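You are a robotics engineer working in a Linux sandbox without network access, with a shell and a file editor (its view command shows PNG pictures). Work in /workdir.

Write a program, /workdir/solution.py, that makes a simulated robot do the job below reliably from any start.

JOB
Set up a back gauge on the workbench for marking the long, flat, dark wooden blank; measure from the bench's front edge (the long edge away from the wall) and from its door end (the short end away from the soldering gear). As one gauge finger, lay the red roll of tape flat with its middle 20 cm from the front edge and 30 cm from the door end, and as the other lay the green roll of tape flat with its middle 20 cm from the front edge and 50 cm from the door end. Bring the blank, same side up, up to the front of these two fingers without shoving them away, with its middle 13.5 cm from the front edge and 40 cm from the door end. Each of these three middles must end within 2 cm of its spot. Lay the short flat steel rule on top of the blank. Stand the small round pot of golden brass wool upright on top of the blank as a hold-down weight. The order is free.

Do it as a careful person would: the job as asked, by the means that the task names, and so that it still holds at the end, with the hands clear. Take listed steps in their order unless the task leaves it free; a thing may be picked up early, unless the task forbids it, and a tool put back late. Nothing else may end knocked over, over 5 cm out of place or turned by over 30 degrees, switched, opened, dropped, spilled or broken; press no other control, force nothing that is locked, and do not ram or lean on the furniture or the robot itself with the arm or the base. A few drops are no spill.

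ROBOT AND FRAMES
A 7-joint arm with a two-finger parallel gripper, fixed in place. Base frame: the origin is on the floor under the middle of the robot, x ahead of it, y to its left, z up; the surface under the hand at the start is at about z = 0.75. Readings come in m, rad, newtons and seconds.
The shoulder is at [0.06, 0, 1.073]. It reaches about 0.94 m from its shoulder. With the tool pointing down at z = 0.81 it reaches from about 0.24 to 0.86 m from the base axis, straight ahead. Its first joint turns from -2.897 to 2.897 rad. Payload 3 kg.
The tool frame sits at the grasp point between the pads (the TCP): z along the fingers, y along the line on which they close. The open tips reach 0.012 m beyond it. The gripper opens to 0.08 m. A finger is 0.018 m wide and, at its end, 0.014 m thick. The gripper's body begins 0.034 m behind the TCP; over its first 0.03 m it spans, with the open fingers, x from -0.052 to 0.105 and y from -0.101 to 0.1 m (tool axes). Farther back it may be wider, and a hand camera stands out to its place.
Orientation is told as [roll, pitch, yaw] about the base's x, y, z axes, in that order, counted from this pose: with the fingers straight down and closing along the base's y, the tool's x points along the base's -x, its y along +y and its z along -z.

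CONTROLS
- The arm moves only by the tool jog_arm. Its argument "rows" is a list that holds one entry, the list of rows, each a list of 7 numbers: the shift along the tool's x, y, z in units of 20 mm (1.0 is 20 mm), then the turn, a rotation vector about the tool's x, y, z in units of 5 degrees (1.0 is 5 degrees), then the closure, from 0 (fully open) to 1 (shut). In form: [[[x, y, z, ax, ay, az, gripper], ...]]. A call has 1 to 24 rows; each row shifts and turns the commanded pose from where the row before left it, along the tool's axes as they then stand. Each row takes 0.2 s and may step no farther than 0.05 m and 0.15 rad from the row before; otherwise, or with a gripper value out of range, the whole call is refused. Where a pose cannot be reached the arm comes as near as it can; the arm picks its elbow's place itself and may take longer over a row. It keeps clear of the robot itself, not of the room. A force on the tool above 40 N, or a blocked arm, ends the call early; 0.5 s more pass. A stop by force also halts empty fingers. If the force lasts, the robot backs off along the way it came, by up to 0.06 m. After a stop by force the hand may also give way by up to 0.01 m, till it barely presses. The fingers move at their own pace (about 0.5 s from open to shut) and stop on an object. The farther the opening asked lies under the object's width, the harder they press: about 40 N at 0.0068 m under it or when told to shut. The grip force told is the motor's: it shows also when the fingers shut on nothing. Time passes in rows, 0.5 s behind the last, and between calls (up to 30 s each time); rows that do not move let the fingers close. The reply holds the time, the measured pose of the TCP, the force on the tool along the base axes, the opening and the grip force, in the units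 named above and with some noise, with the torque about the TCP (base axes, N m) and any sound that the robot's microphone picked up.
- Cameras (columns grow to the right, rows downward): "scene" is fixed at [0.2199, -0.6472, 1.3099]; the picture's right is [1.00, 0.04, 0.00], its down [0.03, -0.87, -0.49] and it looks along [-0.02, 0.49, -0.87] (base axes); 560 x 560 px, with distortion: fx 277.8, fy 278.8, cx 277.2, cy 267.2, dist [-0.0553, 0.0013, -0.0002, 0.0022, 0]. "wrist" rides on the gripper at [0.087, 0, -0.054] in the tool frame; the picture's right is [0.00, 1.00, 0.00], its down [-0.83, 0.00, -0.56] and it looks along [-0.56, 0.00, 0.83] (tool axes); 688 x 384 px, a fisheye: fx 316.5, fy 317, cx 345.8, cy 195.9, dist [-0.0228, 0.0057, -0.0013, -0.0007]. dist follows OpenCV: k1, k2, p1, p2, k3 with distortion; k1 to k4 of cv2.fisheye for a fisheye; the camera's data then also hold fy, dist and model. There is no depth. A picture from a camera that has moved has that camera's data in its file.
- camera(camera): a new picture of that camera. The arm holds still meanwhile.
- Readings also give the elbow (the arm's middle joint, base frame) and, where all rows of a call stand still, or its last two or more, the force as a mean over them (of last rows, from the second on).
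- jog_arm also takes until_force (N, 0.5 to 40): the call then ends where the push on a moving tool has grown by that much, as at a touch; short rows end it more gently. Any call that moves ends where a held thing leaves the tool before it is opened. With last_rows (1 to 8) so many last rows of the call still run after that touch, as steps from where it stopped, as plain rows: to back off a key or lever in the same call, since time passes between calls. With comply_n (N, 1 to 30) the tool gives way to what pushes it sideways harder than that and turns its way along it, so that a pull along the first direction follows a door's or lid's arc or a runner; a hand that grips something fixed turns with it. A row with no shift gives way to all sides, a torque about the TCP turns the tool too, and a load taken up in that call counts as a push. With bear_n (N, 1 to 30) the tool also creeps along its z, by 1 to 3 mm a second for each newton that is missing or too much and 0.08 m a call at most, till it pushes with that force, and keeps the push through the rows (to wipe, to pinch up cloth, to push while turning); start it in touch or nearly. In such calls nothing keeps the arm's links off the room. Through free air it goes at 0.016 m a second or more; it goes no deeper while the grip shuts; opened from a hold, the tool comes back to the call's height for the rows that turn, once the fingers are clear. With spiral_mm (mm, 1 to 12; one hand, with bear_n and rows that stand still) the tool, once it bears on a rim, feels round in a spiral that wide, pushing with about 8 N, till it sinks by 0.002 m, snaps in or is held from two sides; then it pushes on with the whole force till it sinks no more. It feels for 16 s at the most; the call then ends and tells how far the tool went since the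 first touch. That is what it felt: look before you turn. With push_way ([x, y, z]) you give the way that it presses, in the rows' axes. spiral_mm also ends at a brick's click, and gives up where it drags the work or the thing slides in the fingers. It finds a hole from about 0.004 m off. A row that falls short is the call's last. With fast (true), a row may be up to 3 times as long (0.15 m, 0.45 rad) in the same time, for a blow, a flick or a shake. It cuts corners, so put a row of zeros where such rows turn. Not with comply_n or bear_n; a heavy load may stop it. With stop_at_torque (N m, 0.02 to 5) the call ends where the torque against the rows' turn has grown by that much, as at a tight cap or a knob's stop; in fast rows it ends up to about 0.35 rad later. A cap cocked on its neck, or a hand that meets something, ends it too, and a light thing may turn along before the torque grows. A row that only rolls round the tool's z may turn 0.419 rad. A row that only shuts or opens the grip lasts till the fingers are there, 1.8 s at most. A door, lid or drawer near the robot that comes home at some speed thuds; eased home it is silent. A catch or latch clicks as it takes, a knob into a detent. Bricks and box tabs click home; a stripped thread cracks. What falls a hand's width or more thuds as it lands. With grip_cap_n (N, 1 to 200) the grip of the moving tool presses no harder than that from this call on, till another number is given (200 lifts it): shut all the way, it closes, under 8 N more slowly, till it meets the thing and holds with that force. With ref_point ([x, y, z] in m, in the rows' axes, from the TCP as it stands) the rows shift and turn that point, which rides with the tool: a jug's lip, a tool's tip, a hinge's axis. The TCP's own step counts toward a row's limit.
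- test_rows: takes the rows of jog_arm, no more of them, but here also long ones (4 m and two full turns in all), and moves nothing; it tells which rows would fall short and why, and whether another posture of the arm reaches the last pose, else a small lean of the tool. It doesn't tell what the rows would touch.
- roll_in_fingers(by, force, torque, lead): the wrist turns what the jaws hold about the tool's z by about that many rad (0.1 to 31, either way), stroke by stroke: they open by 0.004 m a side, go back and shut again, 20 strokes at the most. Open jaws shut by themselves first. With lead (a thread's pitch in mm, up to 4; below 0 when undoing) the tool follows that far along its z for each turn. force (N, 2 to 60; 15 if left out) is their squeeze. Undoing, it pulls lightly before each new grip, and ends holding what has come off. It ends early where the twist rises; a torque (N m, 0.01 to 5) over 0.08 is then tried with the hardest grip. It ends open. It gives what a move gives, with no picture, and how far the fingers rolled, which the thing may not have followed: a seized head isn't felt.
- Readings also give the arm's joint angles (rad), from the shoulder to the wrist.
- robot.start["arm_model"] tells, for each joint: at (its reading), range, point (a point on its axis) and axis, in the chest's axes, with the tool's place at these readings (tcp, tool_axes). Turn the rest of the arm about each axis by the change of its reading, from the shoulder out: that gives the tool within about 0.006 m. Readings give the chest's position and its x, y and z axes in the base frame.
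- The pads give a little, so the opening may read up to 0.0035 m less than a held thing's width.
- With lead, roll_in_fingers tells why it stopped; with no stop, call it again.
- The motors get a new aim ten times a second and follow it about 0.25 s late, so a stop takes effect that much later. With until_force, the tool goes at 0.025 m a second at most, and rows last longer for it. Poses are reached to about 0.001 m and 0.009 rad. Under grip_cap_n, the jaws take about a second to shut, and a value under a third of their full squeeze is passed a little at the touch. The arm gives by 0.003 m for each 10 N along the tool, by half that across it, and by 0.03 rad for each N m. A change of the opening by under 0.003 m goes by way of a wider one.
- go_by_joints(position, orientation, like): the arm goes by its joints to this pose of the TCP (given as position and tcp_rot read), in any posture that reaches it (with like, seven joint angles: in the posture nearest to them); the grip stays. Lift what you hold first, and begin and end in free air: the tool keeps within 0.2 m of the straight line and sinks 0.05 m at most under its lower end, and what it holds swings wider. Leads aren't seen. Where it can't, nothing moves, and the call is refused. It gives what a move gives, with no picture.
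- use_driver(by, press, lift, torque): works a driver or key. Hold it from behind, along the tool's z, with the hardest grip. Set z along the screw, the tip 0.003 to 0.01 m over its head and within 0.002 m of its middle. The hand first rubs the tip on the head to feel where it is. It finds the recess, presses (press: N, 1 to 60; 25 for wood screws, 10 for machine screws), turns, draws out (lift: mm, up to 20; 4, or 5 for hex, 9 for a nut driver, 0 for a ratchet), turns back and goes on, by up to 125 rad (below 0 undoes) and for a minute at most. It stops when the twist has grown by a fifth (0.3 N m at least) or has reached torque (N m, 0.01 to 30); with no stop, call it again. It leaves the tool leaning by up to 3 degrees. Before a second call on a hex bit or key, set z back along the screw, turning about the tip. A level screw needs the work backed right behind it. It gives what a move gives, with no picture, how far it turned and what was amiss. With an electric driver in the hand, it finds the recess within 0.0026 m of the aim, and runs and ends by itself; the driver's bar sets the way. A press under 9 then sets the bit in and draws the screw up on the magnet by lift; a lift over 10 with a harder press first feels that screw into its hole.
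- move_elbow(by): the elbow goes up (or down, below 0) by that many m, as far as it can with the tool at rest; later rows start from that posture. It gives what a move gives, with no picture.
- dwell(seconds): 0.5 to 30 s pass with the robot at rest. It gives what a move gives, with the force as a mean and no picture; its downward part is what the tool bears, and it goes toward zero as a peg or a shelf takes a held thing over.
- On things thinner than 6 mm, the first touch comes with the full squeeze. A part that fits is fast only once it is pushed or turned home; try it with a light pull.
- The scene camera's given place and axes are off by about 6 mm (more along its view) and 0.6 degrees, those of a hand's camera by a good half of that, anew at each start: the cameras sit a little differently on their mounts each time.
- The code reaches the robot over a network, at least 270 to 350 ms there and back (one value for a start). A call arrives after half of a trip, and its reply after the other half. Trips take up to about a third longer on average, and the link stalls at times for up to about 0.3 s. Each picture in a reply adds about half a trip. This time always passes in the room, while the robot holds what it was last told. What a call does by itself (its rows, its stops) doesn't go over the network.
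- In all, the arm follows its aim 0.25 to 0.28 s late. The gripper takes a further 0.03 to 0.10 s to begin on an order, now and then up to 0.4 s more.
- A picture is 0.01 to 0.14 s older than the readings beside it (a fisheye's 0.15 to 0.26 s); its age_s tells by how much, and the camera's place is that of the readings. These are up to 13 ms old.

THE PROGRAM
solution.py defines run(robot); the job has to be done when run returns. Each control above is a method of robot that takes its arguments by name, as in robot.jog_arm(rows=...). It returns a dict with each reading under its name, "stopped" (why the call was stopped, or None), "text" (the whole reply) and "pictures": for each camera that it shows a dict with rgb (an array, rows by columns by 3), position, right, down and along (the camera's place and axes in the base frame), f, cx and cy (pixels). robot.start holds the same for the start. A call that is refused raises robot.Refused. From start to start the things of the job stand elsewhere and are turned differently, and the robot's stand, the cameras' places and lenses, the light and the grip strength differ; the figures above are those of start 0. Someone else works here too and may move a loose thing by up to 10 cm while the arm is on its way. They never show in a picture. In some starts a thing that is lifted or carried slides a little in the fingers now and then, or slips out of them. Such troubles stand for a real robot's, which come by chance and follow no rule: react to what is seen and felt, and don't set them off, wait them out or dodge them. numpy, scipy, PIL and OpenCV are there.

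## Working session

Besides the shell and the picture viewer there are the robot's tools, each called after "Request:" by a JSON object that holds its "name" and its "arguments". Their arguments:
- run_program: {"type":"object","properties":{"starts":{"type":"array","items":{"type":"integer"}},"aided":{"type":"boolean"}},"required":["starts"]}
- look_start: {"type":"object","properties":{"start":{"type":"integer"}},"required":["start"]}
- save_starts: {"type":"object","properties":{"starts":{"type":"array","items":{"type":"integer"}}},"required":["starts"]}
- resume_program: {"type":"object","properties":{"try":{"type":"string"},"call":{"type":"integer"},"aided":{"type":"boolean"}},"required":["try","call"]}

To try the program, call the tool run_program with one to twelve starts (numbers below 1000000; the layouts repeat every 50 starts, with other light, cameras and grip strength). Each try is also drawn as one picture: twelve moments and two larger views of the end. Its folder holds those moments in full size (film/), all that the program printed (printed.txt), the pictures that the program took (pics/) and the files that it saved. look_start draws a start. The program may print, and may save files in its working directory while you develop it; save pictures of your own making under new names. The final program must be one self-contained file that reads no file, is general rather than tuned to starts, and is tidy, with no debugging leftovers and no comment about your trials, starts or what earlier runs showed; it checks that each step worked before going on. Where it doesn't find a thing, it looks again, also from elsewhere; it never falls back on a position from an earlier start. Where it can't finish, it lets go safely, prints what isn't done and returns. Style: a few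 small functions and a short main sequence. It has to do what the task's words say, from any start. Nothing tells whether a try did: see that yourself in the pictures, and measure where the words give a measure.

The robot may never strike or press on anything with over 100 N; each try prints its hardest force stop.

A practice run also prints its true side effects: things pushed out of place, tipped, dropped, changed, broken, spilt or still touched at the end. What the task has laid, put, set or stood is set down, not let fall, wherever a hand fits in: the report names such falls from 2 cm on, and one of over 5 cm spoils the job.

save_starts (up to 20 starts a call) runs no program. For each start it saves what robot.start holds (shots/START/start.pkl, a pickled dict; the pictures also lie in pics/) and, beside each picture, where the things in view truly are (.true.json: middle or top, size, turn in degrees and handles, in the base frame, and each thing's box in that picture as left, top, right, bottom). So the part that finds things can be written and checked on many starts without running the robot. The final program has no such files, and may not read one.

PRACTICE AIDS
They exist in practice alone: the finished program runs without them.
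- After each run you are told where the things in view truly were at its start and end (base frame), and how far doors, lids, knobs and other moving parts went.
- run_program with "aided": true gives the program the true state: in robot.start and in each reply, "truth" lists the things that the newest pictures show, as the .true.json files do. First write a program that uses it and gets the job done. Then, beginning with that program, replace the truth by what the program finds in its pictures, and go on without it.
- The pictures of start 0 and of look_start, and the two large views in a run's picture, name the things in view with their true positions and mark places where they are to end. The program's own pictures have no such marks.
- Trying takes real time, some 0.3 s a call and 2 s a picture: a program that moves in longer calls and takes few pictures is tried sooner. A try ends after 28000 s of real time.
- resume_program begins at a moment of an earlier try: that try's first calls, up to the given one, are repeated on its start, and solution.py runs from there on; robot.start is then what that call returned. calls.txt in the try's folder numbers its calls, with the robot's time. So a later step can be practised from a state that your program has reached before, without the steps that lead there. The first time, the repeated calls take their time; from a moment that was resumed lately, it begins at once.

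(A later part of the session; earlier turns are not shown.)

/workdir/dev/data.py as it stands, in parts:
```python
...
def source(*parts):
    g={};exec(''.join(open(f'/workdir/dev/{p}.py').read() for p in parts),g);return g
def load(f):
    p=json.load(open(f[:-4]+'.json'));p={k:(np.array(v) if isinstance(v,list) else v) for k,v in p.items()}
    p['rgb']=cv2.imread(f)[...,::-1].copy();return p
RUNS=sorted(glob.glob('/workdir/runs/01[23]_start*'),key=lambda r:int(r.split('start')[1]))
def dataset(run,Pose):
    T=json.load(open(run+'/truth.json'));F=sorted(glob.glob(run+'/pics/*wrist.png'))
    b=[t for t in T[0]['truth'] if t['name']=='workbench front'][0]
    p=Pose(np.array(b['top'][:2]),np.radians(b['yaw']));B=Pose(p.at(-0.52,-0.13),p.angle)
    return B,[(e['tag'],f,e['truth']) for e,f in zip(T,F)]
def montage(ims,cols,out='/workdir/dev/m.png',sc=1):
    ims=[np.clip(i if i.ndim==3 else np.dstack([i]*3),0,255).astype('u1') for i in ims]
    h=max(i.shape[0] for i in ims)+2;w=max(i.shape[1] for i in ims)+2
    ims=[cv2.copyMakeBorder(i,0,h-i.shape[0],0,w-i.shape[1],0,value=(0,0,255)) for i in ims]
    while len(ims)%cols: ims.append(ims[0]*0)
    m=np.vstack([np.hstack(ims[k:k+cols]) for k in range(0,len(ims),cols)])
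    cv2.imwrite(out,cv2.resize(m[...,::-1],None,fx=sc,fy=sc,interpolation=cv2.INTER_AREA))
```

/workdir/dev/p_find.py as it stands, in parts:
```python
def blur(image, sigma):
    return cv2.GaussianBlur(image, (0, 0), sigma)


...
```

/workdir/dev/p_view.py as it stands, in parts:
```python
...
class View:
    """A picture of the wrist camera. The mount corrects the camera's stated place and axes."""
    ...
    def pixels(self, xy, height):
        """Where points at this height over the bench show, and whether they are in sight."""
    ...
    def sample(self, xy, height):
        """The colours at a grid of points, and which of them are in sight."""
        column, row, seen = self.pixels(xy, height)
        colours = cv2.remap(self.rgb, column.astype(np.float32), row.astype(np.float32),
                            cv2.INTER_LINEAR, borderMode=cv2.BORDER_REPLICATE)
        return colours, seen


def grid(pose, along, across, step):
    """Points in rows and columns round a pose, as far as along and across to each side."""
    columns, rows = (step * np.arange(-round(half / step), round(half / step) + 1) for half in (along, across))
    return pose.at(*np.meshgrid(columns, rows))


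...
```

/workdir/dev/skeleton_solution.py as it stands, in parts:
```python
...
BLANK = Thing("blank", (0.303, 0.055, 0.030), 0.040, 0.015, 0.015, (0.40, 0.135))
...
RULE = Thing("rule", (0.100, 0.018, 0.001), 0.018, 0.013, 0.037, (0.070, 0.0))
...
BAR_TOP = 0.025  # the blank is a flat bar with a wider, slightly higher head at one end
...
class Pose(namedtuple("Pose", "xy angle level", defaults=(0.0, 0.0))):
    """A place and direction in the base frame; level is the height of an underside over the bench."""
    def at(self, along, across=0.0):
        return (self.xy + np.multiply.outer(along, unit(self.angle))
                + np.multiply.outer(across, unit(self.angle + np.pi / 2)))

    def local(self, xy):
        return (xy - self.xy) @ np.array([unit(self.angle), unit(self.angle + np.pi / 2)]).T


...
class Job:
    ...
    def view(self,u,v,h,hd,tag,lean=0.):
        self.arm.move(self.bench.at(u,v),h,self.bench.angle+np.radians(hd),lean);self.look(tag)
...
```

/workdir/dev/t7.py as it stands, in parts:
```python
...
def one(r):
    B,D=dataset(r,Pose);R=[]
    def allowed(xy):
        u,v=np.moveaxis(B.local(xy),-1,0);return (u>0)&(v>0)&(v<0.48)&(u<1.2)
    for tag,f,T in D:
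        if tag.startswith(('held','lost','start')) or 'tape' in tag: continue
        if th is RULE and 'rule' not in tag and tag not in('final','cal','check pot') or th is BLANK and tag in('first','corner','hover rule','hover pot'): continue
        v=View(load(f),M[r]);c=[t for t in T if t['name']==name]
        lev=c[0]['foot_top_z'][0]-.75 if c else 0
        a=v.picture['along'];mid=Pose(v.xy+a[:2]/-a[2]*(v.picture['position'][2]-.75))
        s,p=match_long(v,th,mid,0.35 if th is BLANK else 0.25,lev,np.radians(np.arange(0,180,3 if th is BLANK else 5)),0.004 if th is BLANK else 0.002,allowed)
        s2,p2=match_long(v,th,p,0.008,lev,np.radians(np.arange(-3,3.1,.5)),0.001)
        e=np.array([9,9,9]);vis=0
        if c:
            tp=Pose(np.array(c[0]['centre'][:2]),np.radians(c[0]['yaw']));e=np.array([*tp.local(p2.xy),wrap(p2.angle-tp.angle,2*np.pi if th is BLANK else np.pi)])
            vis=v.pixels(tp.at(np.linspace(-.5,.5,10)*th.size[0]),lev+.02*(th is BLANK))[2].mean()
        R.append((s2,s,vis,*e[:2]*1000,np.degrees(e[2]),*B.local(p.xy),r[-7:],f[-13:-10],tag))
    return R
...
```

View /workdir/dev/m.png

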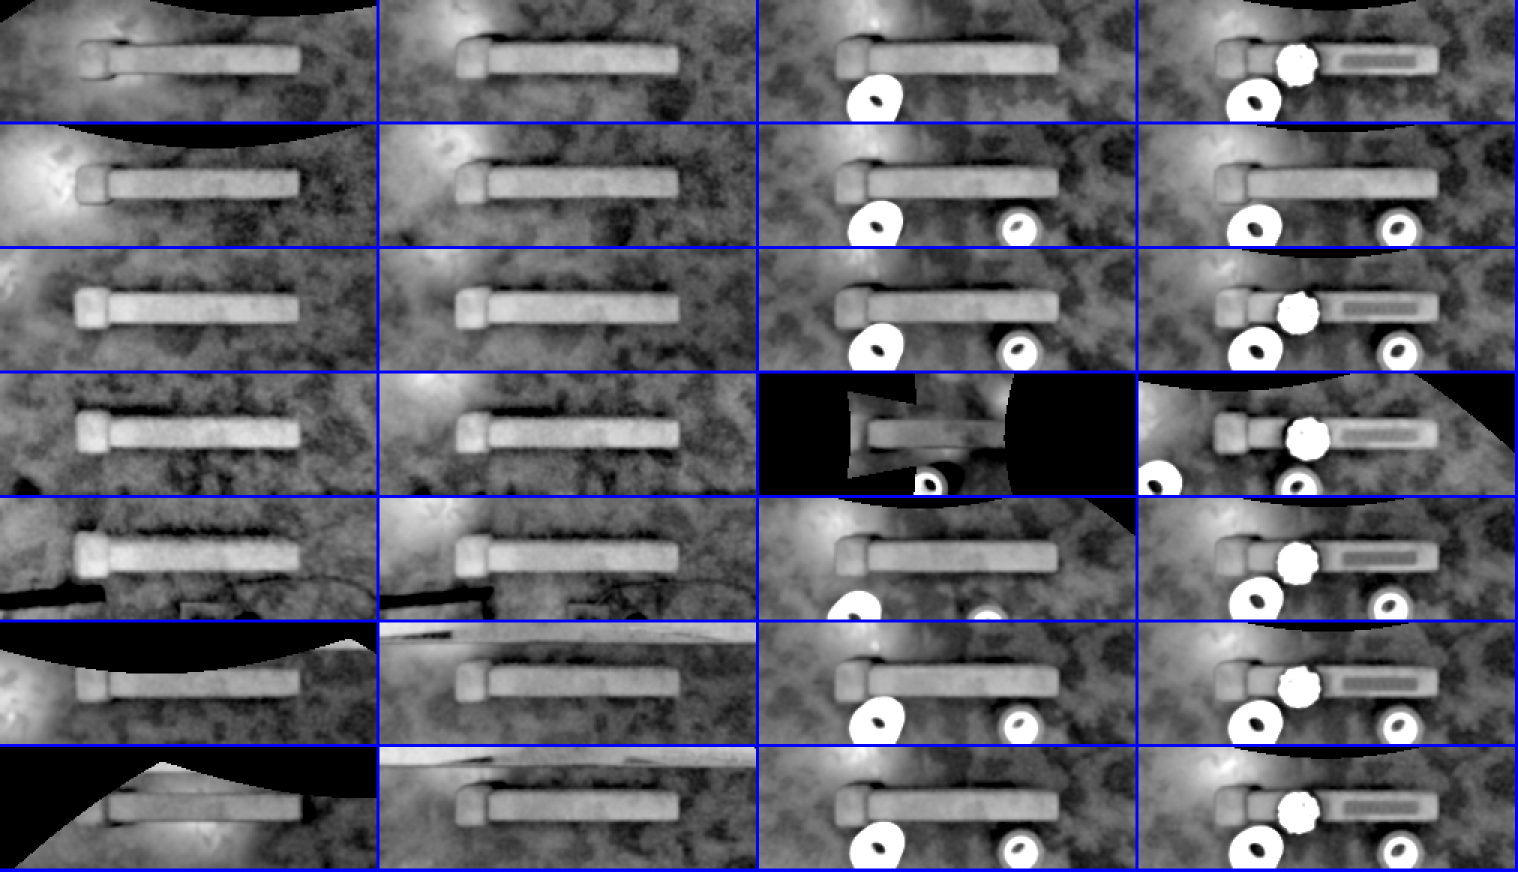

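```bash
cd /workdir/dev && cat > p_long.py <<'EOF'


# Seen from above, a long thing is made of bars: middle along, length, width.
BARS = {BLANK: [(0.0275, 0.247, 0.036), (-0.127, 0.047, 0.051)], RULE: [(0.0, 0.100, 0.018)]}
import os
PAR=eval(os.environ.get('PAR','{}'))
P=lambda k,d:PAR.get(k,d)


def relief(image, weight, thing, step):
    """The image less its surroundings, at the scale of the thing's width."""
    near, wide = (blur(image * weight, sigma) / (blur(weight, sigma) + 1e-6)
                  for sigma in (max(0.6, 0.001 / step), P('hp',0.3) * thing.hold / step))
    return (near - wide) * weight


def match_long(view, thing, near, reach, level, turns, step, allowed=lambda xy: True):
    margin = P('mg',0.4) * thing.hold
    half = np.array(thing.size[:2]) / 2 + margin
    along, across = np.moveaxis(grid(Pose(np.zeros(2)), *half, step), -1, 0)
    shape = np.max([np.clip(np.minimum(length / 2 - abs(along - middle), width / 2 - abs(across)) / step + 0.5, 0, 1)
                    for middle, length, width in BARS[thing]], axis=0).astype(np.float32)
    shape = np.tanh(relief(shape, np.ones_like(shape), thing, step)/P('ts',0.5))
    shape = (shape - shape.mean()) / shape.std() / shape.size
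    rows, columns = np.array(shape.shape) // 2
    best = (-1.0, near)
    for turn in turns:
        points = grid(Pose(near.xy, near.angle + turn), *(half + reach), step)
        rgb, seen = view.sample(points, level + (BAR_TOP if thing is BLANK else 0.001))
        red, green, blue = np.moveaxis(np.log(rgb + 4), -1, 0)
        on = allowed(points)
        plain = (np.abs(red - blue) < P('pl',0.35)) & (np.abs(2 * green - red - blue) < P('pl',0.35))
        weight = cv2.erode((seen & on & plain).astype(np.float32), None)
        if thing is BLANK:
            sheen = np.tanh(relief(red - blue + P('a',0.12) * green, weight, thing, step) / P('c',0.06))
        else:
            sheen = np.tanh(relief(blue+P('cw',1)*(blue - red), weight, thing, step) / P('l',0.15))
        inner = np.s_[rows:-rows, columns:-columns]
        points = points[inner]
        spread = np.sqrt(cv2.blur(sheen ** 2, shape.shape[::-1])[inner] + P('eps',0.05))
        free = (np.linalg.norm(points - near.xy, axis=2) < reach) & allowed(points)
        for way in (1, -1) if thing is BLANK and len(turns) > 30 else (1,):
            score = cv2.matchTemplate(sheen, shape[:, ::way].copy(), cv2.TM_CCORR) / spread * free
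            if score.max() > best[0]:
                best = (score.max(), Pose(points[np.unravel_index(score.argmax(), score.shape)], near.angle + turn + (way < 0) * np.pi, level))
    return best
EOF
sed -i "s/np.arange(-3,3.1,.5)),0.001)/np.arange(-3,3.1,.5)),0.001,allowed)/; s/(v<0.48)/(v<0.5)/; s/(v>0)/(v>0.002)/" t7.py
python3 t7.py b; python3 t7.py r
```

```text
55.40471577644348 217
131 [0.216 0.264 0.29  0.35  0.413 0.501 0.671] err [[2.4, 7.8, 10.3], [1.2, 3.1, 10.3], [0.0, 0.5, 4.0]]
  bad [   0.53    0.51    0.5    59.2    -0.38 -180.      0.9     0.12] ('_start6', '071', 'hover blank')
  bad [  0.51   0.48   0.5  -75.76  -0.65   0.     0.45   0.12] ('start20', '168', 'hover blank')
  bad [  0.51   0.5    0.5  -74.02  -0.41   0.5    0.5    0.07] ('_start3', '075', 'hover blank')
  bad [  0.49   0.46   0.5  -45.7    0.47   1.     0.49   0.12] ('start20', '138', 'hover blank')
  bad [  0.48   0.44   0.5  -74.58   0.25   0.     0.82   0.17] ('start20', '120', 'hover blank')
  bad [  0.47   0.43   0.5  -78.48  -0.68   0.5    0.6    0.1 ] ('_start0', '108', 'hover blank')
  bad [  0.47   0.46   0.6  -67.05  -1.75   1.     0.78   0.12] ('_start6', '018', 'cal')
  miss [   0.36    0.31    1.     74.39 -133.76 -180.      0.47    0.  ] ('start25', '138', 'check rule')
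  miss [  0.34   0.4    1.    -0.36   1.7  178.5    0.58   0.03] ('start22', '008', 'end')
  low [ 0.36  0.36  1.   -0.72 -0.81  0.    0.4   0.13] ('_start8', '174', 'check rule')
  low [ 0.36  0.34  1.   -3.86 -1.55  0.    0.4   0.14] ('start21', '158', 'check rule')
  low [ 0.39  0.35  1.   -1.37 -0.68  0.5   0.39  0.14] ('start23', '140', 'check rule')
  low [ 0.39  0.37  1.   -1.12 -0.43  0.5   0.4   0.14] ('_start0', '172', 'check rule')
  low [ 0.41  0.39  1.   -2.11 -0.68  0.    0.53  0.12] ('start20', '231', 'check rule')
25.917596578598022 128
83 [0.553 0.556 0.568 0.577 0.644 0.84  0.901] err [[0.4, 1.1, 11.5], [0.6, 1.5, 11.6], [0.5, 1.5, 5.5]]
  bad [  0.75   0.74   1.   -16.35  -1.07   0.5    0.58   0.28] ('_start8', '021', 'cal')
  bad [  0.75   0.75   1.   -13.84  -0.1    0.5    0.58   0.28] ('_start8', '018', 'cal')
  bad [  0.71   0.7    1.   -15.78  -1.82   1.     0.58   0.28] ('_start8', '023', 'cal')
  bad [   0.64    0.63    0.3    -8.55 -306.43   -4.      0.56    0.04] ('start24', '229', 'hover rule')
  bad [   0.64    0.62    0.3    -8.9  -307.23   -4.      0.56    0.04] ('start24', '231', 'hover rule')
  bad [   0.64    0.62    0.2    -8.73 -307.67   -4.      0.56    0.04] ('start24', '233', 'hover rule')
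  bad [  0.61   0.55   1.    27.56 -10.86   2.     0.5    0.12] ('_start8', '177', 'final')
  miss [  0.75   0.74   1.   -16.35  -1.07   0.5    0.58   0.28] ('_start8', '021', 'cal')
  miss [  0.75   0.75   1.   -13.84  -0.1    0.5    0.58   0.28] ('_start8', '018', 'cal')
  miss [  0.71   0.7    1.   -15.78  -1.82   1.     0.58   0.28] ('_start8', '023', 'cal')
  miss [  0.61   0.55   1.    27.56 -10.86   2.     0.5    0.12] ('_start8', '177', 'final')
  miss [   0.61    0.57    1.    -58.9  -200.72    0.5     0.51    0.15] ('_start1', '226', 'final')
  miss [  0.61   0.58   1.   -26.27  11.22   1.     0.5    0.12] ('_start6', '138', 'final')
  low [0.55 0.54 1.   0.26 0.45 1.   0.57 0.35] ('_start3', '021', 'cal')
  low [ 0.56  0.55  1.    1.14 -0.86  0.    0.57  0.35] ('_start1', '021', 'cal')
  low [ 0.57  0.59  1.   -1.06 -0.54  0.    0.57  0.35] ('_start1', '211', 'hover rule')
  low [ 0.57  0.55  1.   -0.33 -1.24 -1.5   0.57  0.35] ('_start1', '207', 'hover rule')
  low [  0.57   0.54   1.    -0.1  -11.65   0.5    0.6    0.11] ('start20', '234', 'final')
```

```bash
cd /workdir/dev && cat > t8.py <<'EOF'
from data import *
G=source('p_arm','p_view','p_find','p_long');globals().update(G)
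M=pickle.load(open('mounts.pkl','rb'));C=[]
for r in RUNS:
    B,D=dataset(r,Pose)
    for tag,f,T in D:
        c=[t for t in T if t['name']=='dark timber offcut']
        if not c or tag not in('wide','hover blank','check blank','final','end','check rule','check pot'): continue
        v=View(load(f),M[r]);tp=Pose(np.array(c[0]['centre'][:2]),np.radians(c[0]['yaw']))
        if v.pixels(tp.at(np.linspace(-.165,.165,10)),.025)[2].all(): C.append((v,tp,B,tag))
print(len(C))
def ev(**k):
    PAR.clear();PAR.update(k);R=[]
    for v,tp,B,tag in C:
        al=lambda xy:B.local(xy)[...,1]>-0.004
        s,p=match_long(v,BLANK,tp,0.03,0,[0],0.002,al);s2,p2=match_long(v,BLANK,tp,0.03,0,[np.pi],0.002,al)
        R.append((s,s-s2,*tp.local(p.xy)*1000))
    R=np.array(R);print(k,'score',np.percentile(R[:,0],[0,10,50]),'flip',np.percentile(R[:,1],[0,10,50]),'along',np.percentile(R[:,2],[0,10,50,90,100]).round(1),'across',np.percentile(R[:,3],[0,50,100]).round(1))
ev()
for k,vs in dict(hp=[.1,.15,.2],mg=[.2,.3],a=[.2,.3,.5],c=[.03,.1],pl=[.25,.5],ts=[.2]).items():
    for x in vs: ev(**{k:x})
EOF
python3 t8.py
```

```text
52
{} score [0.27  0.482 0.628] flip [0.002 0.086 0.118] along [-6. -4. -2. -0.  4.] across [-4. -2.  4.]
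{'hp': 0.1} score [0.154 0.207 0.259] flip [-0.003  0.048  0.083] along [-14.  -4.  -2.   0.   8.] across [-8. -2.  4.]
{'hp': 0.15} score [0.185 0.343 0.406] flip [0.009 0.087 0.12 ] along [-12.  -4.  -2.   0.   6.] across [-4. -2.  4.]
{'hp': 0.2} score [0.209 0.433 0.506] flip [0.004 0.1   0.127] along [-6. -4. -2.  0.  4.] across [-4. -2.  4.]
{'mg': 0.2} score [0.275 0.509 0.674] flip [-0.007  0.089  0.12 ] along [-6. -4. -2. -0.  4.] across [-4. -2.  4.]
{'mg': 0.3} score [0.276 0.493 0.647] flip [-0.001  0.088  0.12 ] along [-4. -4. -2.  0.  2.] across [-4. -2.  4.]
{'a': 0.2} score [0.31  0.512 0.665] flip [-0.008  0.071  0.101] along [-8.  -7.8 -4.  -2.   0. ] across [-4. -2.  0.]
{'a': 0.3} score [0.247 0.488 0.67 ] flip [0.016 0.057 0.092] along [-10.  -8.  -6.  -2.  -0.] across [-4. -2.  0.]
{'a': 0.5} score [0.133 0.406 0.653] flip [-0.011  0.039  0.085] along [-10.   -9.8  -8.   -4.   -0. ] across [-4. -2.  0.]
{'c': 0.03} score [0.291 0.495 0.67 ] flip [0.005 0.09  0.121] along [-6. -4. -2. -0.  2.] across [-4. -2.  4.]
{'c': 0.1} score [0.234 0.437 0.557] flip [-0.001  0.078  0.106] along [-4. -4. -2.  0.  4.] across [-4. -2.  4.]
{'pl': 0.25} score [0.266 0.475 0.623] flip [0.002 0.093 0.119] along [-6. -4. -2.  0.  2.] across [-4. -2.  4.]
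{'pl': 0.5} score [0.27  0.487 0.629] flip [0.001 0.085 0.117] along [-6. -4. -2. -0.  4.] across [-4. -2.  4.]
{'ts': 0.2} score [0.274 0.467 0.644] flip [-0.003  0.072  0.103] along [-4. -4. -2.  0.  2.] across [-4. -2.  4.]
```

```bash
cd /workdir/dev && python3 - <<'EOF'
s=open('p_long.py').read()
s=s.replace("np.log(rgb + 4)","np.log(blur(rgb, max(0.6, 0.001 / step)) + 4)")
s=s.replace('''    near, wide = (blur(image * weight, sigma) / (blur(weight, sigma) + 1e-6)
                  for sigma in (max(0.6, 0.001 / step), P('hp',0.3) * thing.hold / step))
    return (near - wide) * weight''','''    sigma = P('hp',0.3) * thing.hold / step
    return (image - blur(image * weight, sigma) / (blur(weight, sigma) + 1e-6)) * weight''')
s=s.replace("        inner = np.s_","        DBG.append(sheen)\n        del DBG[:-1]\n        inner = np.s_").replace("import os","import os\nDBG=[]")
open('p_long.py','w').write(s)
s=open('t8.py').read()
s=s[:s.index('ev()\n')]+'''ev()
ims=[]
for v,tp,B,tag in C:
    s,p=match_long(v,BLANK,tp,0.02,0,[0],0.002,lambda xy:B.local(xy)[...,1]>-0.004);im=(128+127*DBG[-1]).astype('u1');cv2.putText(im,f'{s:.2f} {tag}',(2,10),0,.35,255);ims.append(im)
montage(ims,6,sc=1.3)
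'''
open('t9.py','w').write(s)
EOF
python3 t9.py
```

```text
52
{} score [0.274 0.469 0.616] flip [0.005 0.085 0.111] along [-4. -4. -2. -0.  4.] across [-4. -2.  4.]
```

View /workdir/dev/m.png

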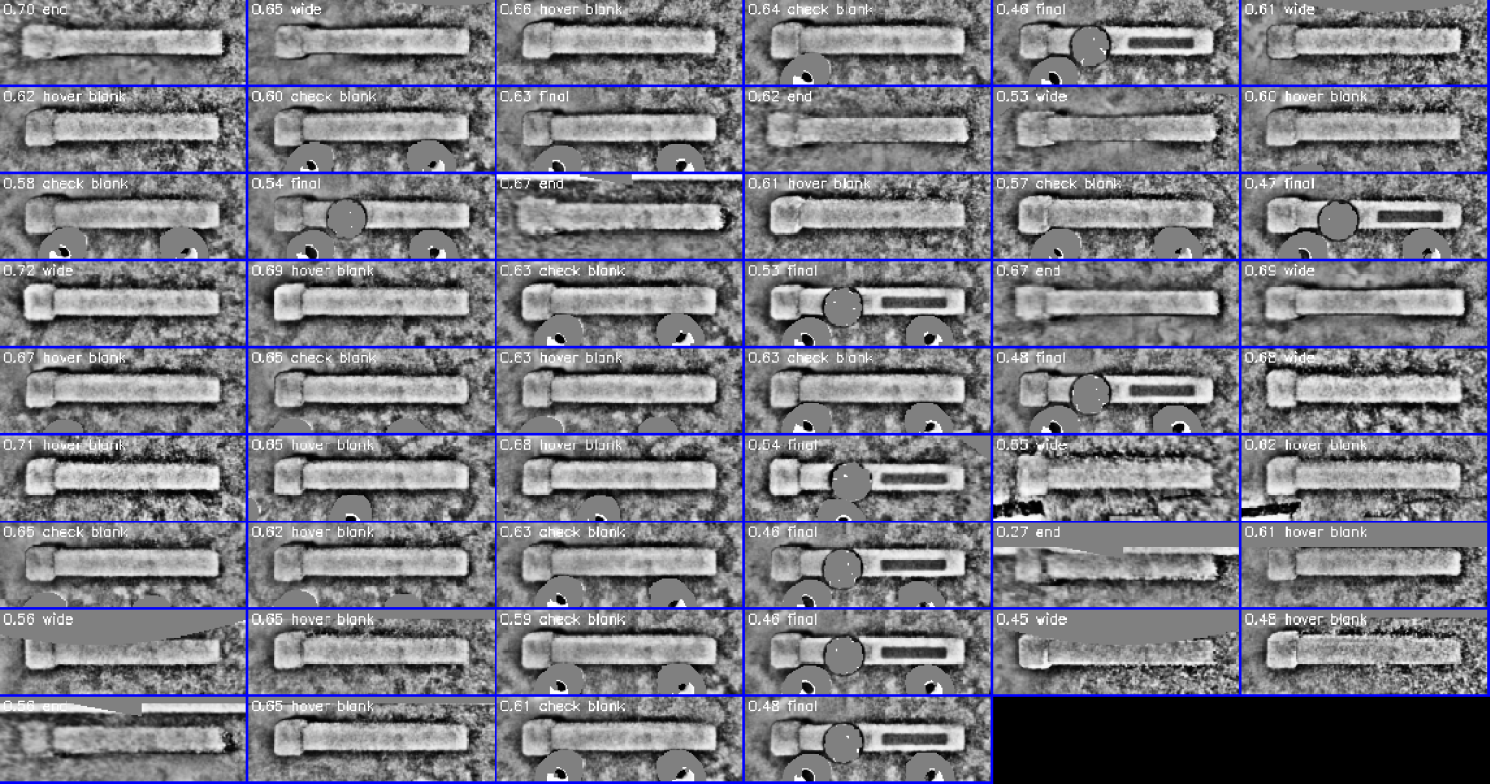

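```bash
cd /workdir/dev && cat > a_head.py <<'EOF'
"""Sets up a back gauge on the workbench: two rolls of tape, the blank, and a pot and a rule on top.

All is found with the wrist camera. The bench's frame starts at the corner of front edge and door
end (the left end for someone facing the wall) and runs along the front edge, then toward the wall.
"""
from collections import Counter, namedtuple

import cv2
import numpy as np
from scipy.optimize import least_squares
from scipy.spatial.transform import Rotation

BENCH_Z = 0.75
SHOULDER = np.array([0.06, 0.0])
NEAR, FAR = 0.33, 0.77  # the easy reach from the shoulder with the fingers straight down
TOOL_DOWN = Rotation.from_euler("y", np.pi)
OPEN = 0.08
TIP = 0.012  # the finger tips reach this far beyond the TCP
TRAVEL = 0.12  # the empty hand travels at least this high over the bench
LIFT = 0.012  # a thing is carried this high over what it has to pass

# hold: the width between the pads; opening: the jaws on the way down; grip: the TCP over the thing's
# underside; sure: the least match that counts as seen; spot: from the door end and from the front
# edge, or for a load, from the blank's middle.
Thing = namedtuple("Thing", "name length width height hold opening grip sure spot")
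RED = Thing("red tape", 0.062, 0.062, 0.019, 0.062, OPEN, 0.016, 0.55, (0.30, 0.20))
GREEN = Thing("green tape", 0.062, 0.062, 0.019, 0.062, OPEN, 0.016, 0.55, (0.50, 0.20))
BLANK = Thing("blank", 0.303, 0.055, 0.025, 0.040, 0.066, 0.015, 0.45, (0.40, 0.135))
POT = Thing("pot", 0.056, 0.056, 0.026, 0.056, OPEN, 0.020, 0.62, (-0.035, 0.0))
RULE = Thing("rule", 0.100, 0.018, 0.001, 0.018, 0.036, 0.013, 0.70, (0.070, 0.0))
THINGS = (RED, GREEN, BLANK, POT, RULE)
LOADS = (POT, RULE)
# The long things as bars (middle, length, width): the blank has a wider head at one end.
BARS = {BLANK: [(0.029, 0.245, 0.040), (-0.124, 0.055, 0.055)], RULE: [(0.0, 0.100, 0.018)]}


class Trouble(Exception):
    """The job cannot go on."""


# ---------------------------------------------------------------- geometry

def unit(angle):
    return np.array([np.cos(angle), np.sin(angle)])


def wrap(angle, period=2 * np.pi):
    return (angle + period / 2) % period - period / 2


def apart(one, other):
    return np.linalg.norm(one - other, axis=-1)


class Pose(namedtuple("Pose", "xy angle level", defaults=(np.zeros(2), 0.0, 0.0))):
    """A place and direction in the base frame; level is the height of an underside over the bench."""

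    def at(self, along, across=0.0):
        return (self.xy + np.multiply.outer(along, unit(self.angle))
                + np.multiply.outer(across, unit(self.angle + np.pi / 2)))

    def local(self, xy):
        return (xy - self.xy) @ unit(self.angle), (xy - self.xy) @ unit(self.angle + np.pi / 2)

    def grid(self, along, across, step):
        """Rows and columns of points round the place, as far as along and across to each side."""
        return self.at(*np.meshgrid(*(step * np.arange(-round(half / step), round(half / step) + 1)
                                      for half in (along, across))))


def distance(thing, pose, xy):
    """From points to a thing's footprint; below 0 inside it."""
    along, across = pose.local(xy)
    if thing not in BARS:
        return np.hypot(along, across) - thing.width / 2
    return np.min([np.maximum(abs(along - middle) - length / 2, abs(across) - width / 2)
                   for middle, length, width in BARS[thing]], axis=0)


def room(thing, pose, other, place):
    """The gap between two things' footprints; the first may be given at many places at once."""
    centred = Pose(angle=pose.angle)
    spine = centred.at(np.linspace(-0.5, 0.5, 9) * (thing.length - thing.width))
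    return np.min(distance(other, place, pose.xy[..., None, :] + spine) + distance(thing, centred, spine), axis=-1)
EOF
cat > a_view.py <<'EOF'


# ---------------------------------------------------------------- pictures

def blur(image, sigma):
    return cv2.GaussianBlur(image, (0, 0), sigma)


def correlate(image, kernel):
    return cv2.filter2D(np.float32(image), -1, np.float32(kernel))


def peak(score, points):
    """The best score, and the middle of the points that come close to it."""
    best = np.unravel_index(score.argmax(), score.shape)
    weight = np.maximum(score - 0.97 * score[best], 0) * (apart(points, points[best]) < 0.005)
    weight[best] += 1e-9
    return float(score[best]), np.tensordot(weight, points, score.ndim) / weight.sum()


class View:
    """A picture of the wrist camera. The mount corrects the camera's stated place and axes."""

    def __init__(self, picture, mount):
        self.picture, self.mount = picture, mount
        rgb = np.float32(picture["rgb"])
        middle = rgb[:260:4, 100:-100:4].reshape(-1, 3) + 1
        self.rgb = rgb * np.median(middle[:, 1:2] / middle, axis=0)  # the bench is grey
        place, along = np.array(picture["position"]), np.array(picture["along"])
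        self.xy, self.range = place[:2], (BENCH_Z - place[2]) / along[2]
        self.middle = self.xy + self.range * along[:2]

    def pixels(self, xy, height):
        """Where points at this height over the bench show, and whether they are in sight."""
        lens = self.picture
        axes = np.array([lens["right"], lens["down"], lens["along"]])
        place = lens["position"] + self.mount[:3] @ axes
        axes = Rotation.from_rotvec(self.mount[3:]).as_matrix() @ axes
        x, y, z = np.moveaxis((xy - place[:2]) @ axes[:, :2].T + (BENCH_Z + height - place[2]) * axes[:, 2], -1, 0)
        radius = np.hypot(x, y) + 1e-9
        slant = np.arctan2(radius, z)
        scale = slant * np.polyval([*lens["dist"][3::-1], 1], slant ** 2) / radius
        across, row = lens["f"] * x * scale, lens["cy"] + lens["fy"] * y * scale
        free = (row < 260) | ((abs(across) < 80) & (row < 345))  # the open fingers hide the rest
        return lens["cx"] + across, row, free & (row > 1) & (slant < 1.03)

    def smoothed(self, step):
        return blur(self.rgb, max(0.3, 0.3 * step * self.picture["f"] / self.range))

    def sample(self, rgb, xy, height):
        """The colours at a grid of points, and which of them are in sight."""
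        column, row, seen = self.pixels(xy, height)
        return cv2.remap(rgb, np.float32(column), np.float32(row), cv2.INTER_LINEAR, None, cv2.BORDER_REPLICATE), seen


def log_colours(rgb):
    return np.moveaxis(np.log(rgb + 6), -1, 0)


def tint(thing, rgb, step):
    """Up to 1: how much each point looks like the top of this round thing."""
    red, green, blue = log_colours(rgb)
    if thing is not POT:
        lead = red - np.maximum(green, blue) - 0.15 if thing is RED else green - np.maximum(red, blue)
        return np.clip((lead - 0.1) / 0.25, 0, 1)
    grain = np.sqrt(abs(cv2.cornerMinEigenVal(blur(green, 0.0007 / step), int(0.005 / step) * 2 + 1)))
    red, green, blue = log_colours(blur(rgb, 0.002 / step))
    gold = np.minimum(green - blue, 0.25 + 2 * (red - green)) - np.maximum(red - green - 0.2, 0)
    speckled = np.clip(gold / 0.2, 0, 1) * np.clip(grain / (20 * step), 0, 1)
    return speckled - tint(RED, rgb, step) - tint(GREEN, rgb, step)


def ring_mean(image, inner, outer, step):
    radius = apart(Pose().grid(outer + step, outer + step, step), 0)
    weight = np.clip((outer - radius) / step + 0.5, 0, 1) * np.clip((radius - inner) / step + 0.5, 0, 1)
    return correlate(image, weight / weight.sum())


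def match_round(view, thing, near, reach, step):
    """How well a round thing fits at each point round a pose, at that pose's level."""
    points = near.grid(reach + 0.042, reach + 0.042, step)
    rgb, seen = view.sample(view.rgb, points, near.level + thing.height)
    shade = tint(thing, rgb, step)
    if thing is POT:
        score = ring_mean(shade, -1, 0.022, step) - ring_mean(abs(shade), 0.027, 0.034, step)
    else:
        score = (ring_mean(shade, 0.0185, 0.027, step) - ring_mean(shade, -1, 0.0185, step)
                 - 0.5 * ring_mean(shade, 0.034, 0.040, step) * (step > 0.001))
    yield score * (ring_mean(seen, -1, 0.027, step) > 0.97), points, near.angle


def relief(image, weight, sigma):
    """The image less its surroundings, where it has weight."""
    return (image - blur(image * weight, sigma) / (blur(weight, sigma) + 1e-6)) * weight


import os
PAR=eval(os.environ.get('PAR','{}'))
P=lambda k,d:PAR.get(k,d)
def match_long(view, thing, near, reach, step, turns, bench):
    """How well a long thing fits at each point round a pose, turn by turn."""
    margin, bevel = P('mg',0.3) * thing.hold, 0.002 * (thing is BLANK)
    half, sigma = thing.length / 2 + margin, 0.3 * thing.hold / step
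    points, offsets = near.grid(reach + half, reach + half, step), Pose().grid(half, half, step)
    rgb, seen = view.sample(view.smoothed(step), points, near.level + thing.height - P('dz',1) * bevel)
    red, green, blue = log_colours(blur(rgb, max(0.5, P('bl',0.04) * thing.hold / step)))
    plain = (abs(red - blue) < 0.4) & (abs(2 * green - red - blue) < 0.4)
    weight = cv2.erode(np.float32(seen & plain & (bench.local(points)[1] > 0)), None)
    if thing is BLANK:  # browner than the bench, glare or not
        shade = (red - blue + P('a',0.14) * green) / P('c',0.05)
    else:  # bluer than the blank, lighter than the bench
        shade = (blue - red) / 0.06 if near.level == BLANK.height else blue / 0.15
    shade = np.tanh(relief(shade, weight, sigma))
    for turn in turns:
        outside = distance(thing, Pose(angle=turn), offsets)
        window = np.float32(outside < margin)
        shape = np.float32(np.clip(0.5 - (outside + bevel) / step, 0, 1))
        shape = np.tanh(2 * relief(shape, np.ones_like(shape), sigma))
        shape = window * (shape - np.average(shape, weights=window))
        shape /= np.linalg.norm(shape)
        spread = correlate(shade ** 2, window) + 0.05 * window.sum()
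        in_sight = np.maximum(correlate(weight, shape ** 2), P('vis',0.6))
        yield correlate(shade, shape) / np.sqrt(spread * in_sight), points, near.angle + turn


def match(view, thing, near, reach, bench, allowed):
    """The best fit of a thing within reach of a pose: its score and its own pose."""
    def best(near, reach, step, turns):
        fits = (match_long(view, thing, near, reach, step, np.radians(turns), bench) if thing in BARS
                else match_round(view, thing, near, reach, step))
        found, free = [], None
        for score, points, angle in fits:
            free = (apart(points, near.xy) < reach) & allowed(points) if free is None else free
            found.append((score.max(where=free, initial=0), score, points, angle))
            found = [max(found, key=lambda fit: fit[0])]
        _, score, points, angle = found[0]
        score, xy = peak(score * free, points)
        return score, Pose(xy, angle, near.level)

    step = 0.004 if thing is BLANK else 0.002
    score, pose = best(near, reach, step, np.arange(0, 360, 3) if thing is BLANK else np.arange(0, 180, 5))
    if score > 0.4:
        pose = best(pose, 0.008, step / 3, np.arange(-3, 3.1, 0.5))[1]
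    return score, pose
EOF
cat > t7.py <<'EOF'
from data import *
import time
from multiprocessing import Pool
cv2.setNumThreads(1)
G=source('a_head','a_view');globals().update(G)
M=pickle.load(open('mounts.pkl','rb'))
th,name=dict(b=(BLANK,'dark timber offcut'),r=(RULE,'steel rule'),p=(POT,'brass wool tip cleaner'),R=(RED,'insulating tape'),G=(GREEN,'insulating tape'))[sys.argv[1]]
def one(r):
    B,D=dataset(r,Pose);R=[]
    def allowed(xy):
        u,v=B.local(xy);return (u>0)&(v>0.01)&(v<0.46)&(u<1.2)
    for tag,f,T in D:
        if tag.startswith(('held','lost','start')) or 'tape' in tag and th in BARS: continue
        if th is RULE and 'rule' not in tag and tag not in('final','cal','check pot') or th is BLANK and tag in('first','corner','hover rule','hover pot'): continue
        v=View(load(f),M[r]);c=[t for t in T if t['name']==name]
        lev=0.025 if c and c[0]['foot_top_z'][0]>.77 else 0
        s,p=match(v,th,Pose(v.middle,B.angle,lev),0.3,B,allowed)
        e=np.array([9,9,9]);vis=0
        if c:
            t=min(c,key=lambda t:apart(t['centre'][:2],p.xy))
            tp=Pose(np.array(t['centre'][:2]),np.radians(t['yaw']) if th in BARS else B.angle);e=np.array([*tp.local(p.xy),wrap(p.angle-tp.angle,2*np.pi if th is BLANK else np.pi)])
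            vis=v.pixels(tp.at(np.linspace(-.5,.5,10)*th.length),lev+th.height)[2].mean()*(apart(tp.xy,v.middle)<0.3)
        R.append((s,lev,vis,*e[:2]*1000,np.degrees(e[2]),*B.local(p.xy),r[-7:],f[-13:-10],tag))
    return R
t0=time.time()
with Pool(2) as P: R=sum(P.map(one,RUNS),[])
print(th.name,time.time()-t0,len(R));pickle.dump(R,open('R.pkl','wb'))
ok=lambda r:np.hypot(r[3],r[4])<12 and abs(r[5])<6
good=[r for r in R if ok(r)];bad=sorted([r for r in R if not ok(r)],reverse=True)
print(len(good),np.percentile([g[0] for g in good],[0,2,5,10,25,50,90]),'err',np.percentile([g[3:6] for g in good if g[0]>th.sure and g[2]==1],[0,10,50,90,100],axis=0).T.round(1).tolist())
np.set_printoptions(precision=2)
for b in [b for b in bad if np.hypot(b[3],b[4])>(100 if th is BLANK else 40)][:4]: print('  false',np.array(b[:8]),b[8:])
for b in [b for b in bad if np.hypot(b[3],b[4])<(100 if th is BLANK else 40)][:4]: print('  off',np.array(b[:8]),b[8:])
if th in BARS:
  for b in [b for b in bad if b[2]==1][:4]: print('  miss',np.array(b[:8]),b[8:])
for b in sorted([g for g in good if g[2]==1])[:4]: print('  low',np.array(b[:8]),b[8:])
EOF
for k in b r p R G; do python3 t7.py $k; done
```

```text
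blank 114.03334665298462 217
94 [0.362 0.384 0.433 0.47  0.528 0.628 0.713] err [[-4.1, -1.8, -0.6, 0.1, 1.2], [-3.0, -2.0, -1.0, -0.3, 2.0], [-0.5, -0.5, -0.5, 0.5, 0.5]]
  false [   0.56    0.      1.    135.3    -0.57 -179.5     0.54    0.14] ('_start6', '136', 'check rule')
  false [  0.55   0.     1.    31.62 352.91 -93.5    0.61   0.38] ('start22', '008', 'end')
  false [   0.53    0.      0.   -362.63  162.51  -93.5     0.61    0.38] ('start21', '008', 'end')
  false [   0.53    0.      1.    134.02   -0.49 -179.      0.53    0.14] ('_start3', '139', 'check rule')
  off [   0.74    0.      0.5    53.21   -0.38 -180.      0.9     0.12] ('_start6', '071', 'hover blank')
  off [   0.73    0.      0.7    43.21   -1.25 -180.      0.58    0.12] ('start20', '154', 'hover blank')
  off [  0.71   0.     0.5  -72.22  -0.76   0.5    0.5    0.07] ('_start3', '075', 'hover blank')
  off [   0.69    0.      0.9    44.37   -0.47 -179.5     0.81    0.09] ('_start1', '008', 'end')
  miss [   0.56    0.      1.    135.3    -0.57 -179.5     0.54    0.14] ('_start6', '136', 'check rule')
  miss [  0.55   0.     1.    31.62 352.91 -93.5    0.61   0.38] ('start22', '008', 'end')
  miss [   0.53    0.      1.    134.02   -0.49 -179.      0.53    0.14] ('_start3', '139', 'check rule')
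  miss [   0.5     0.      1.    134.98    0.55 -179.      0.53    0.14] ('_start0', '172', 'check rule')
  low [ 0.47  0.    1.    0.12 -0.93 -0.5   0.4   0.13] ('start21', '161', 'final')
  low [ 0.49  0.    1.   -0.56 -1.07  0.5   0.4   0.13] ('start23', '142', 'final')
  low [ 0.5   0.    1.   -0.06 -0.56  0.5   0.4   0.13] ('_start8', '177', 'final')
  low [ 0.51  0.    1.    0.14 -0.05  0.5   0.4   0.14] ('_start0', '175', 'final')
rule 52.43221664428711 128
96 [0.46  0.56  0.603 0.624 0.71  0.741 0.872] err [[-1.3, -1.0, -0.3, 0.3, 1.6], [-1.4, -0.8, -0.3, 0.5, 1.1], [-0.5, -0.5, -0.5, 0.5, 1.0]]
  false [  0.66   0.     1.   -46.09   0.12  -1.5    0.52   0.35] ('_start1', '023', 'cal')
  false [   0.62    0.      0.   -175.72 -184.36    0.5     0.39    0.17] ('_start1', '228', 'final')
  false [  0.59   0.     1.   282.83 -59.25  -6.5    0.85   0.29] ('start24', '023', 'cal')
  false [   0.58    0.      1.     14.58 -248.63   -0.5     0.58    0.1 ] ('_start3', '023', 'cal')
  off [  0.7    0.     1.   -15.91  -1.07   0.5    0.58   0.28] ('_start8', '021', 'cal')
  off [  0.65   0.     1.   -15.24  -1.29   0.5    0.58   0.28] ('_start8', '023', 'cal')
  off [ 0.55  0.03  1.   25.7   0.32  0.5   0.63  0.12] ('start20', '231', 'check rule')
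  off [  0.55   0.03   1.    -8.98 -27.76   0.5    0.48   0.16] ('_start6', '136', 'check rule')
  miss [  0.7    0.     1.   -15.91  -1.07   0.5    0.58   0.28] ('_start8', '021', 'cal')
  miss [  0.66   0.     1.   -46.09   0.12  -1.5    0.52   0.35] ('_start1', '023', 'cal')
  miss [  0.65   0.     1.   -15.24  -1.29   0.5    0.58   0.28] ('_start8', '023', 'cal')
  miss [  0.59   0.     1.   282.83 -59.25  -6.5    0.85   0.29] ('start24', '023', 'cal')
  low [0.54 0.03 1.   0.03 1.95 4.5  0.47 0.14] ('_start0', '172', 'check rule')
  low [ 0.6   0.    1.   -0.97 -0.73 -0.5   0.57  0.35] ('_start1', '209', 'hover rule')
  low [ 0.6   0.03  1.   -0.62  0.56  0.5   0.47  0.14] ('start25', '138', 'check rule')
  low [ 0.6   0.03  1.    1.1   0.09 -0.5   0.47  0.14] ('start21', '158', 'check rule')
pot 10.267082929611206 432
146 [0.206 0.5   0.678 0.76  0.822 0.865 0.958] err [[-7.3, -5.0, -1.6, 4.7, 7.6], [-10.0, -5.0, -1.7, -0.1, 1.3], [0.0, 0.0, 0.0, 0.0, 0.0]]
  false [   0.44    0.      0.   -207.28  114.9     0.      0.39    0.46] ('_start1', '226', 'final')
  false [   0.42    0.      0.   -197.07  180.39    0.      0.41    0.46] ('_start6', '048', 'hover green tape')
  false [   0.41    0.      0.   -187.62  113.44    0.      0.4     0.46] ('_start8', '051', 'hover green tape')
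  false [   0.41    0.      0.   -181.12   79.56    0.      0.41    0.46] ('_start0', '052', 'hover green tape')
  off [  0.65   0.     0.   -12.83 -10.11   0.     0.59   0.27] ('_start6', '043', 'check red tape')
  off [  0.59   0.     0.8    9.19 -15.32   0.     0.6    0.36] ('_start0', '104', 'hover blank')
  off [  0.55   0.     0.7    5.81 -13.94   0.     0.59   0.35] ('start22', '018', 'cal')
  off [  0.52   0.     1.    -2.71 -13.02   0.     0.63   0.31] ('start20', '002', 'first')
  low [ 0.21  0.    1.   -2.65 -0.06  0.    0.63  0.32] ('start23', '007', 'first')
  low [ 0.42  0.    1.   -5.83 -1.12  0.    0.62  0.32] ('start20', '008', 'end')
  low [ 0.63  0.    1.   -7.19 -7.08  0.    0.62  0.31] ('start23', '027', 'wide')
  low [ 0.65  0.    1.   -6.01 -5.09  0.    0.58  0.37] ('_start0', '002', 'first')
red tape 10.494275569915771 432
168 [0.001 0.198 0.555 0.621 0.658 0.686 0.736] err [[-1.4, -0.5, -0.0, 0.5, 1.5], [-1.7, -0.6, 0.2, 0.8, 2.5], [0.0, 0.0, 0.0, 0.0, 0.0]]
  false [  0.26   0.     1.    16.31 170.78   0.     0.49   0.46] ('start20', '081', 'hover green tape')
  false [ 0.25  0.    1.   58.66 57.25  0.    0.51  0.4 ] ('_start3', '050', 'hover green tape')
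  false [  0.24   0.     0.3   36.32 193.04   0.     0.54   0.4 ] ('_start8', '071', 'hover blank')
  false [  0.24   0.     0.5   35.45 203.25   0.     0.53   0.4 ] ('start20', '231', 'check rule')
  off [  0.17   0.     1.     1.91 -14.55   0.     0.32   0.25] ('_start0', '067', 'hover green tape')
  off [  0.17   0.     1.    -0.6  -14.75   0.     0.32   0.24] ('_start0', '080', 'hover green tape')
  off [  0.15   0.     1.    -0.42 -16.06   0.     0.32   0.24] ('_start0', '093', 'hover green tape')
  off [  0.02   0.     0.    -0.89 -35.21   0.     0.5    0.17] ('start24', '083', 'hover blank')
  low [ 0.    0.    1.   -2.42  8.96  0.    0.5   0.21] ('start22', '146', 'hover blank')
  low [ 0.2   0.    1.   -0.42 -6.65  0.    0.3   0.19] ('start23', '140', 'check rule')
  low [ 0.2   0.    1.   -0.61 -8.57  0.    0.3   0.19] ('_start8', '174', 'check rule')
  low [ 0.33  0.    1.   -3.2  -5.61  0.    0.29  0.2 ] ('_start3', '139', 'check rule')
green tape 10.516511678695679 432
195 [0.078 0.196 0.263 0.413 0.549 0.591 0.716] err [[-2.2, -0.6, 0.1, 0.7, 1.2], [-1.4, -0.7, 0.0, 0.7, 1.4], [0.0, 0.0, 0.0, 0.0, 0.0]]
  false [ 0.5   0.    0.7  38.51 23.6   0.    0.35  0.3 ] ('_start0', '052', 'hover green tape')
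  false [  0.27   0.     0.   591.06 -33.24   0.     1.06   0.32] ('_start2', '026', 'wide')
  false [  0.26   0.     0.   583.55 -13.01   0.     1.06   0.32] ('_start1', '026', 'wide')
  false [  0.26   0.     0.   597.57 -25.6    0.     1.06   0.32] ('_start3', '026', 'wide')
  off [  0.67   0.     1.   -19.3   -4.27   0.     0.43   0.34] ('_start3', '050', 'hover green tape')
  off [ 0.18  0.    1.   13.9  -0.4   0.    0.51  0.2 ] ('start20', '138', 'hover blank')
  off [  0.1    0.     0.4  -38.82   7.43   0.     0.43   0.33] ('start20', '018', 'cal')
  off [  0.1    0.     1.   -14.3   -4.29   0.     0.47   0.33] ('_start0', '032', 'hover red tape')
  low [ 0.16  0.    1.   -0.33 -7.62  0.    0.5   0.19] ('start22', '153', 'hover blank')
  low [ 0.2   0.    1.   -0.29 -6.91  0.    0.5   0.19] ('start22', '151', 'hover blank')
  low [ 0.22  0.    1.    6.49 -6.32  0.    0.32  0.25] ('_start0', '125', 'check blank')
  low [ 0.44  0.    1.   -0.07  1.37  0.    0.5   0.2 ] ('start22', '148', 'hover blank')
```

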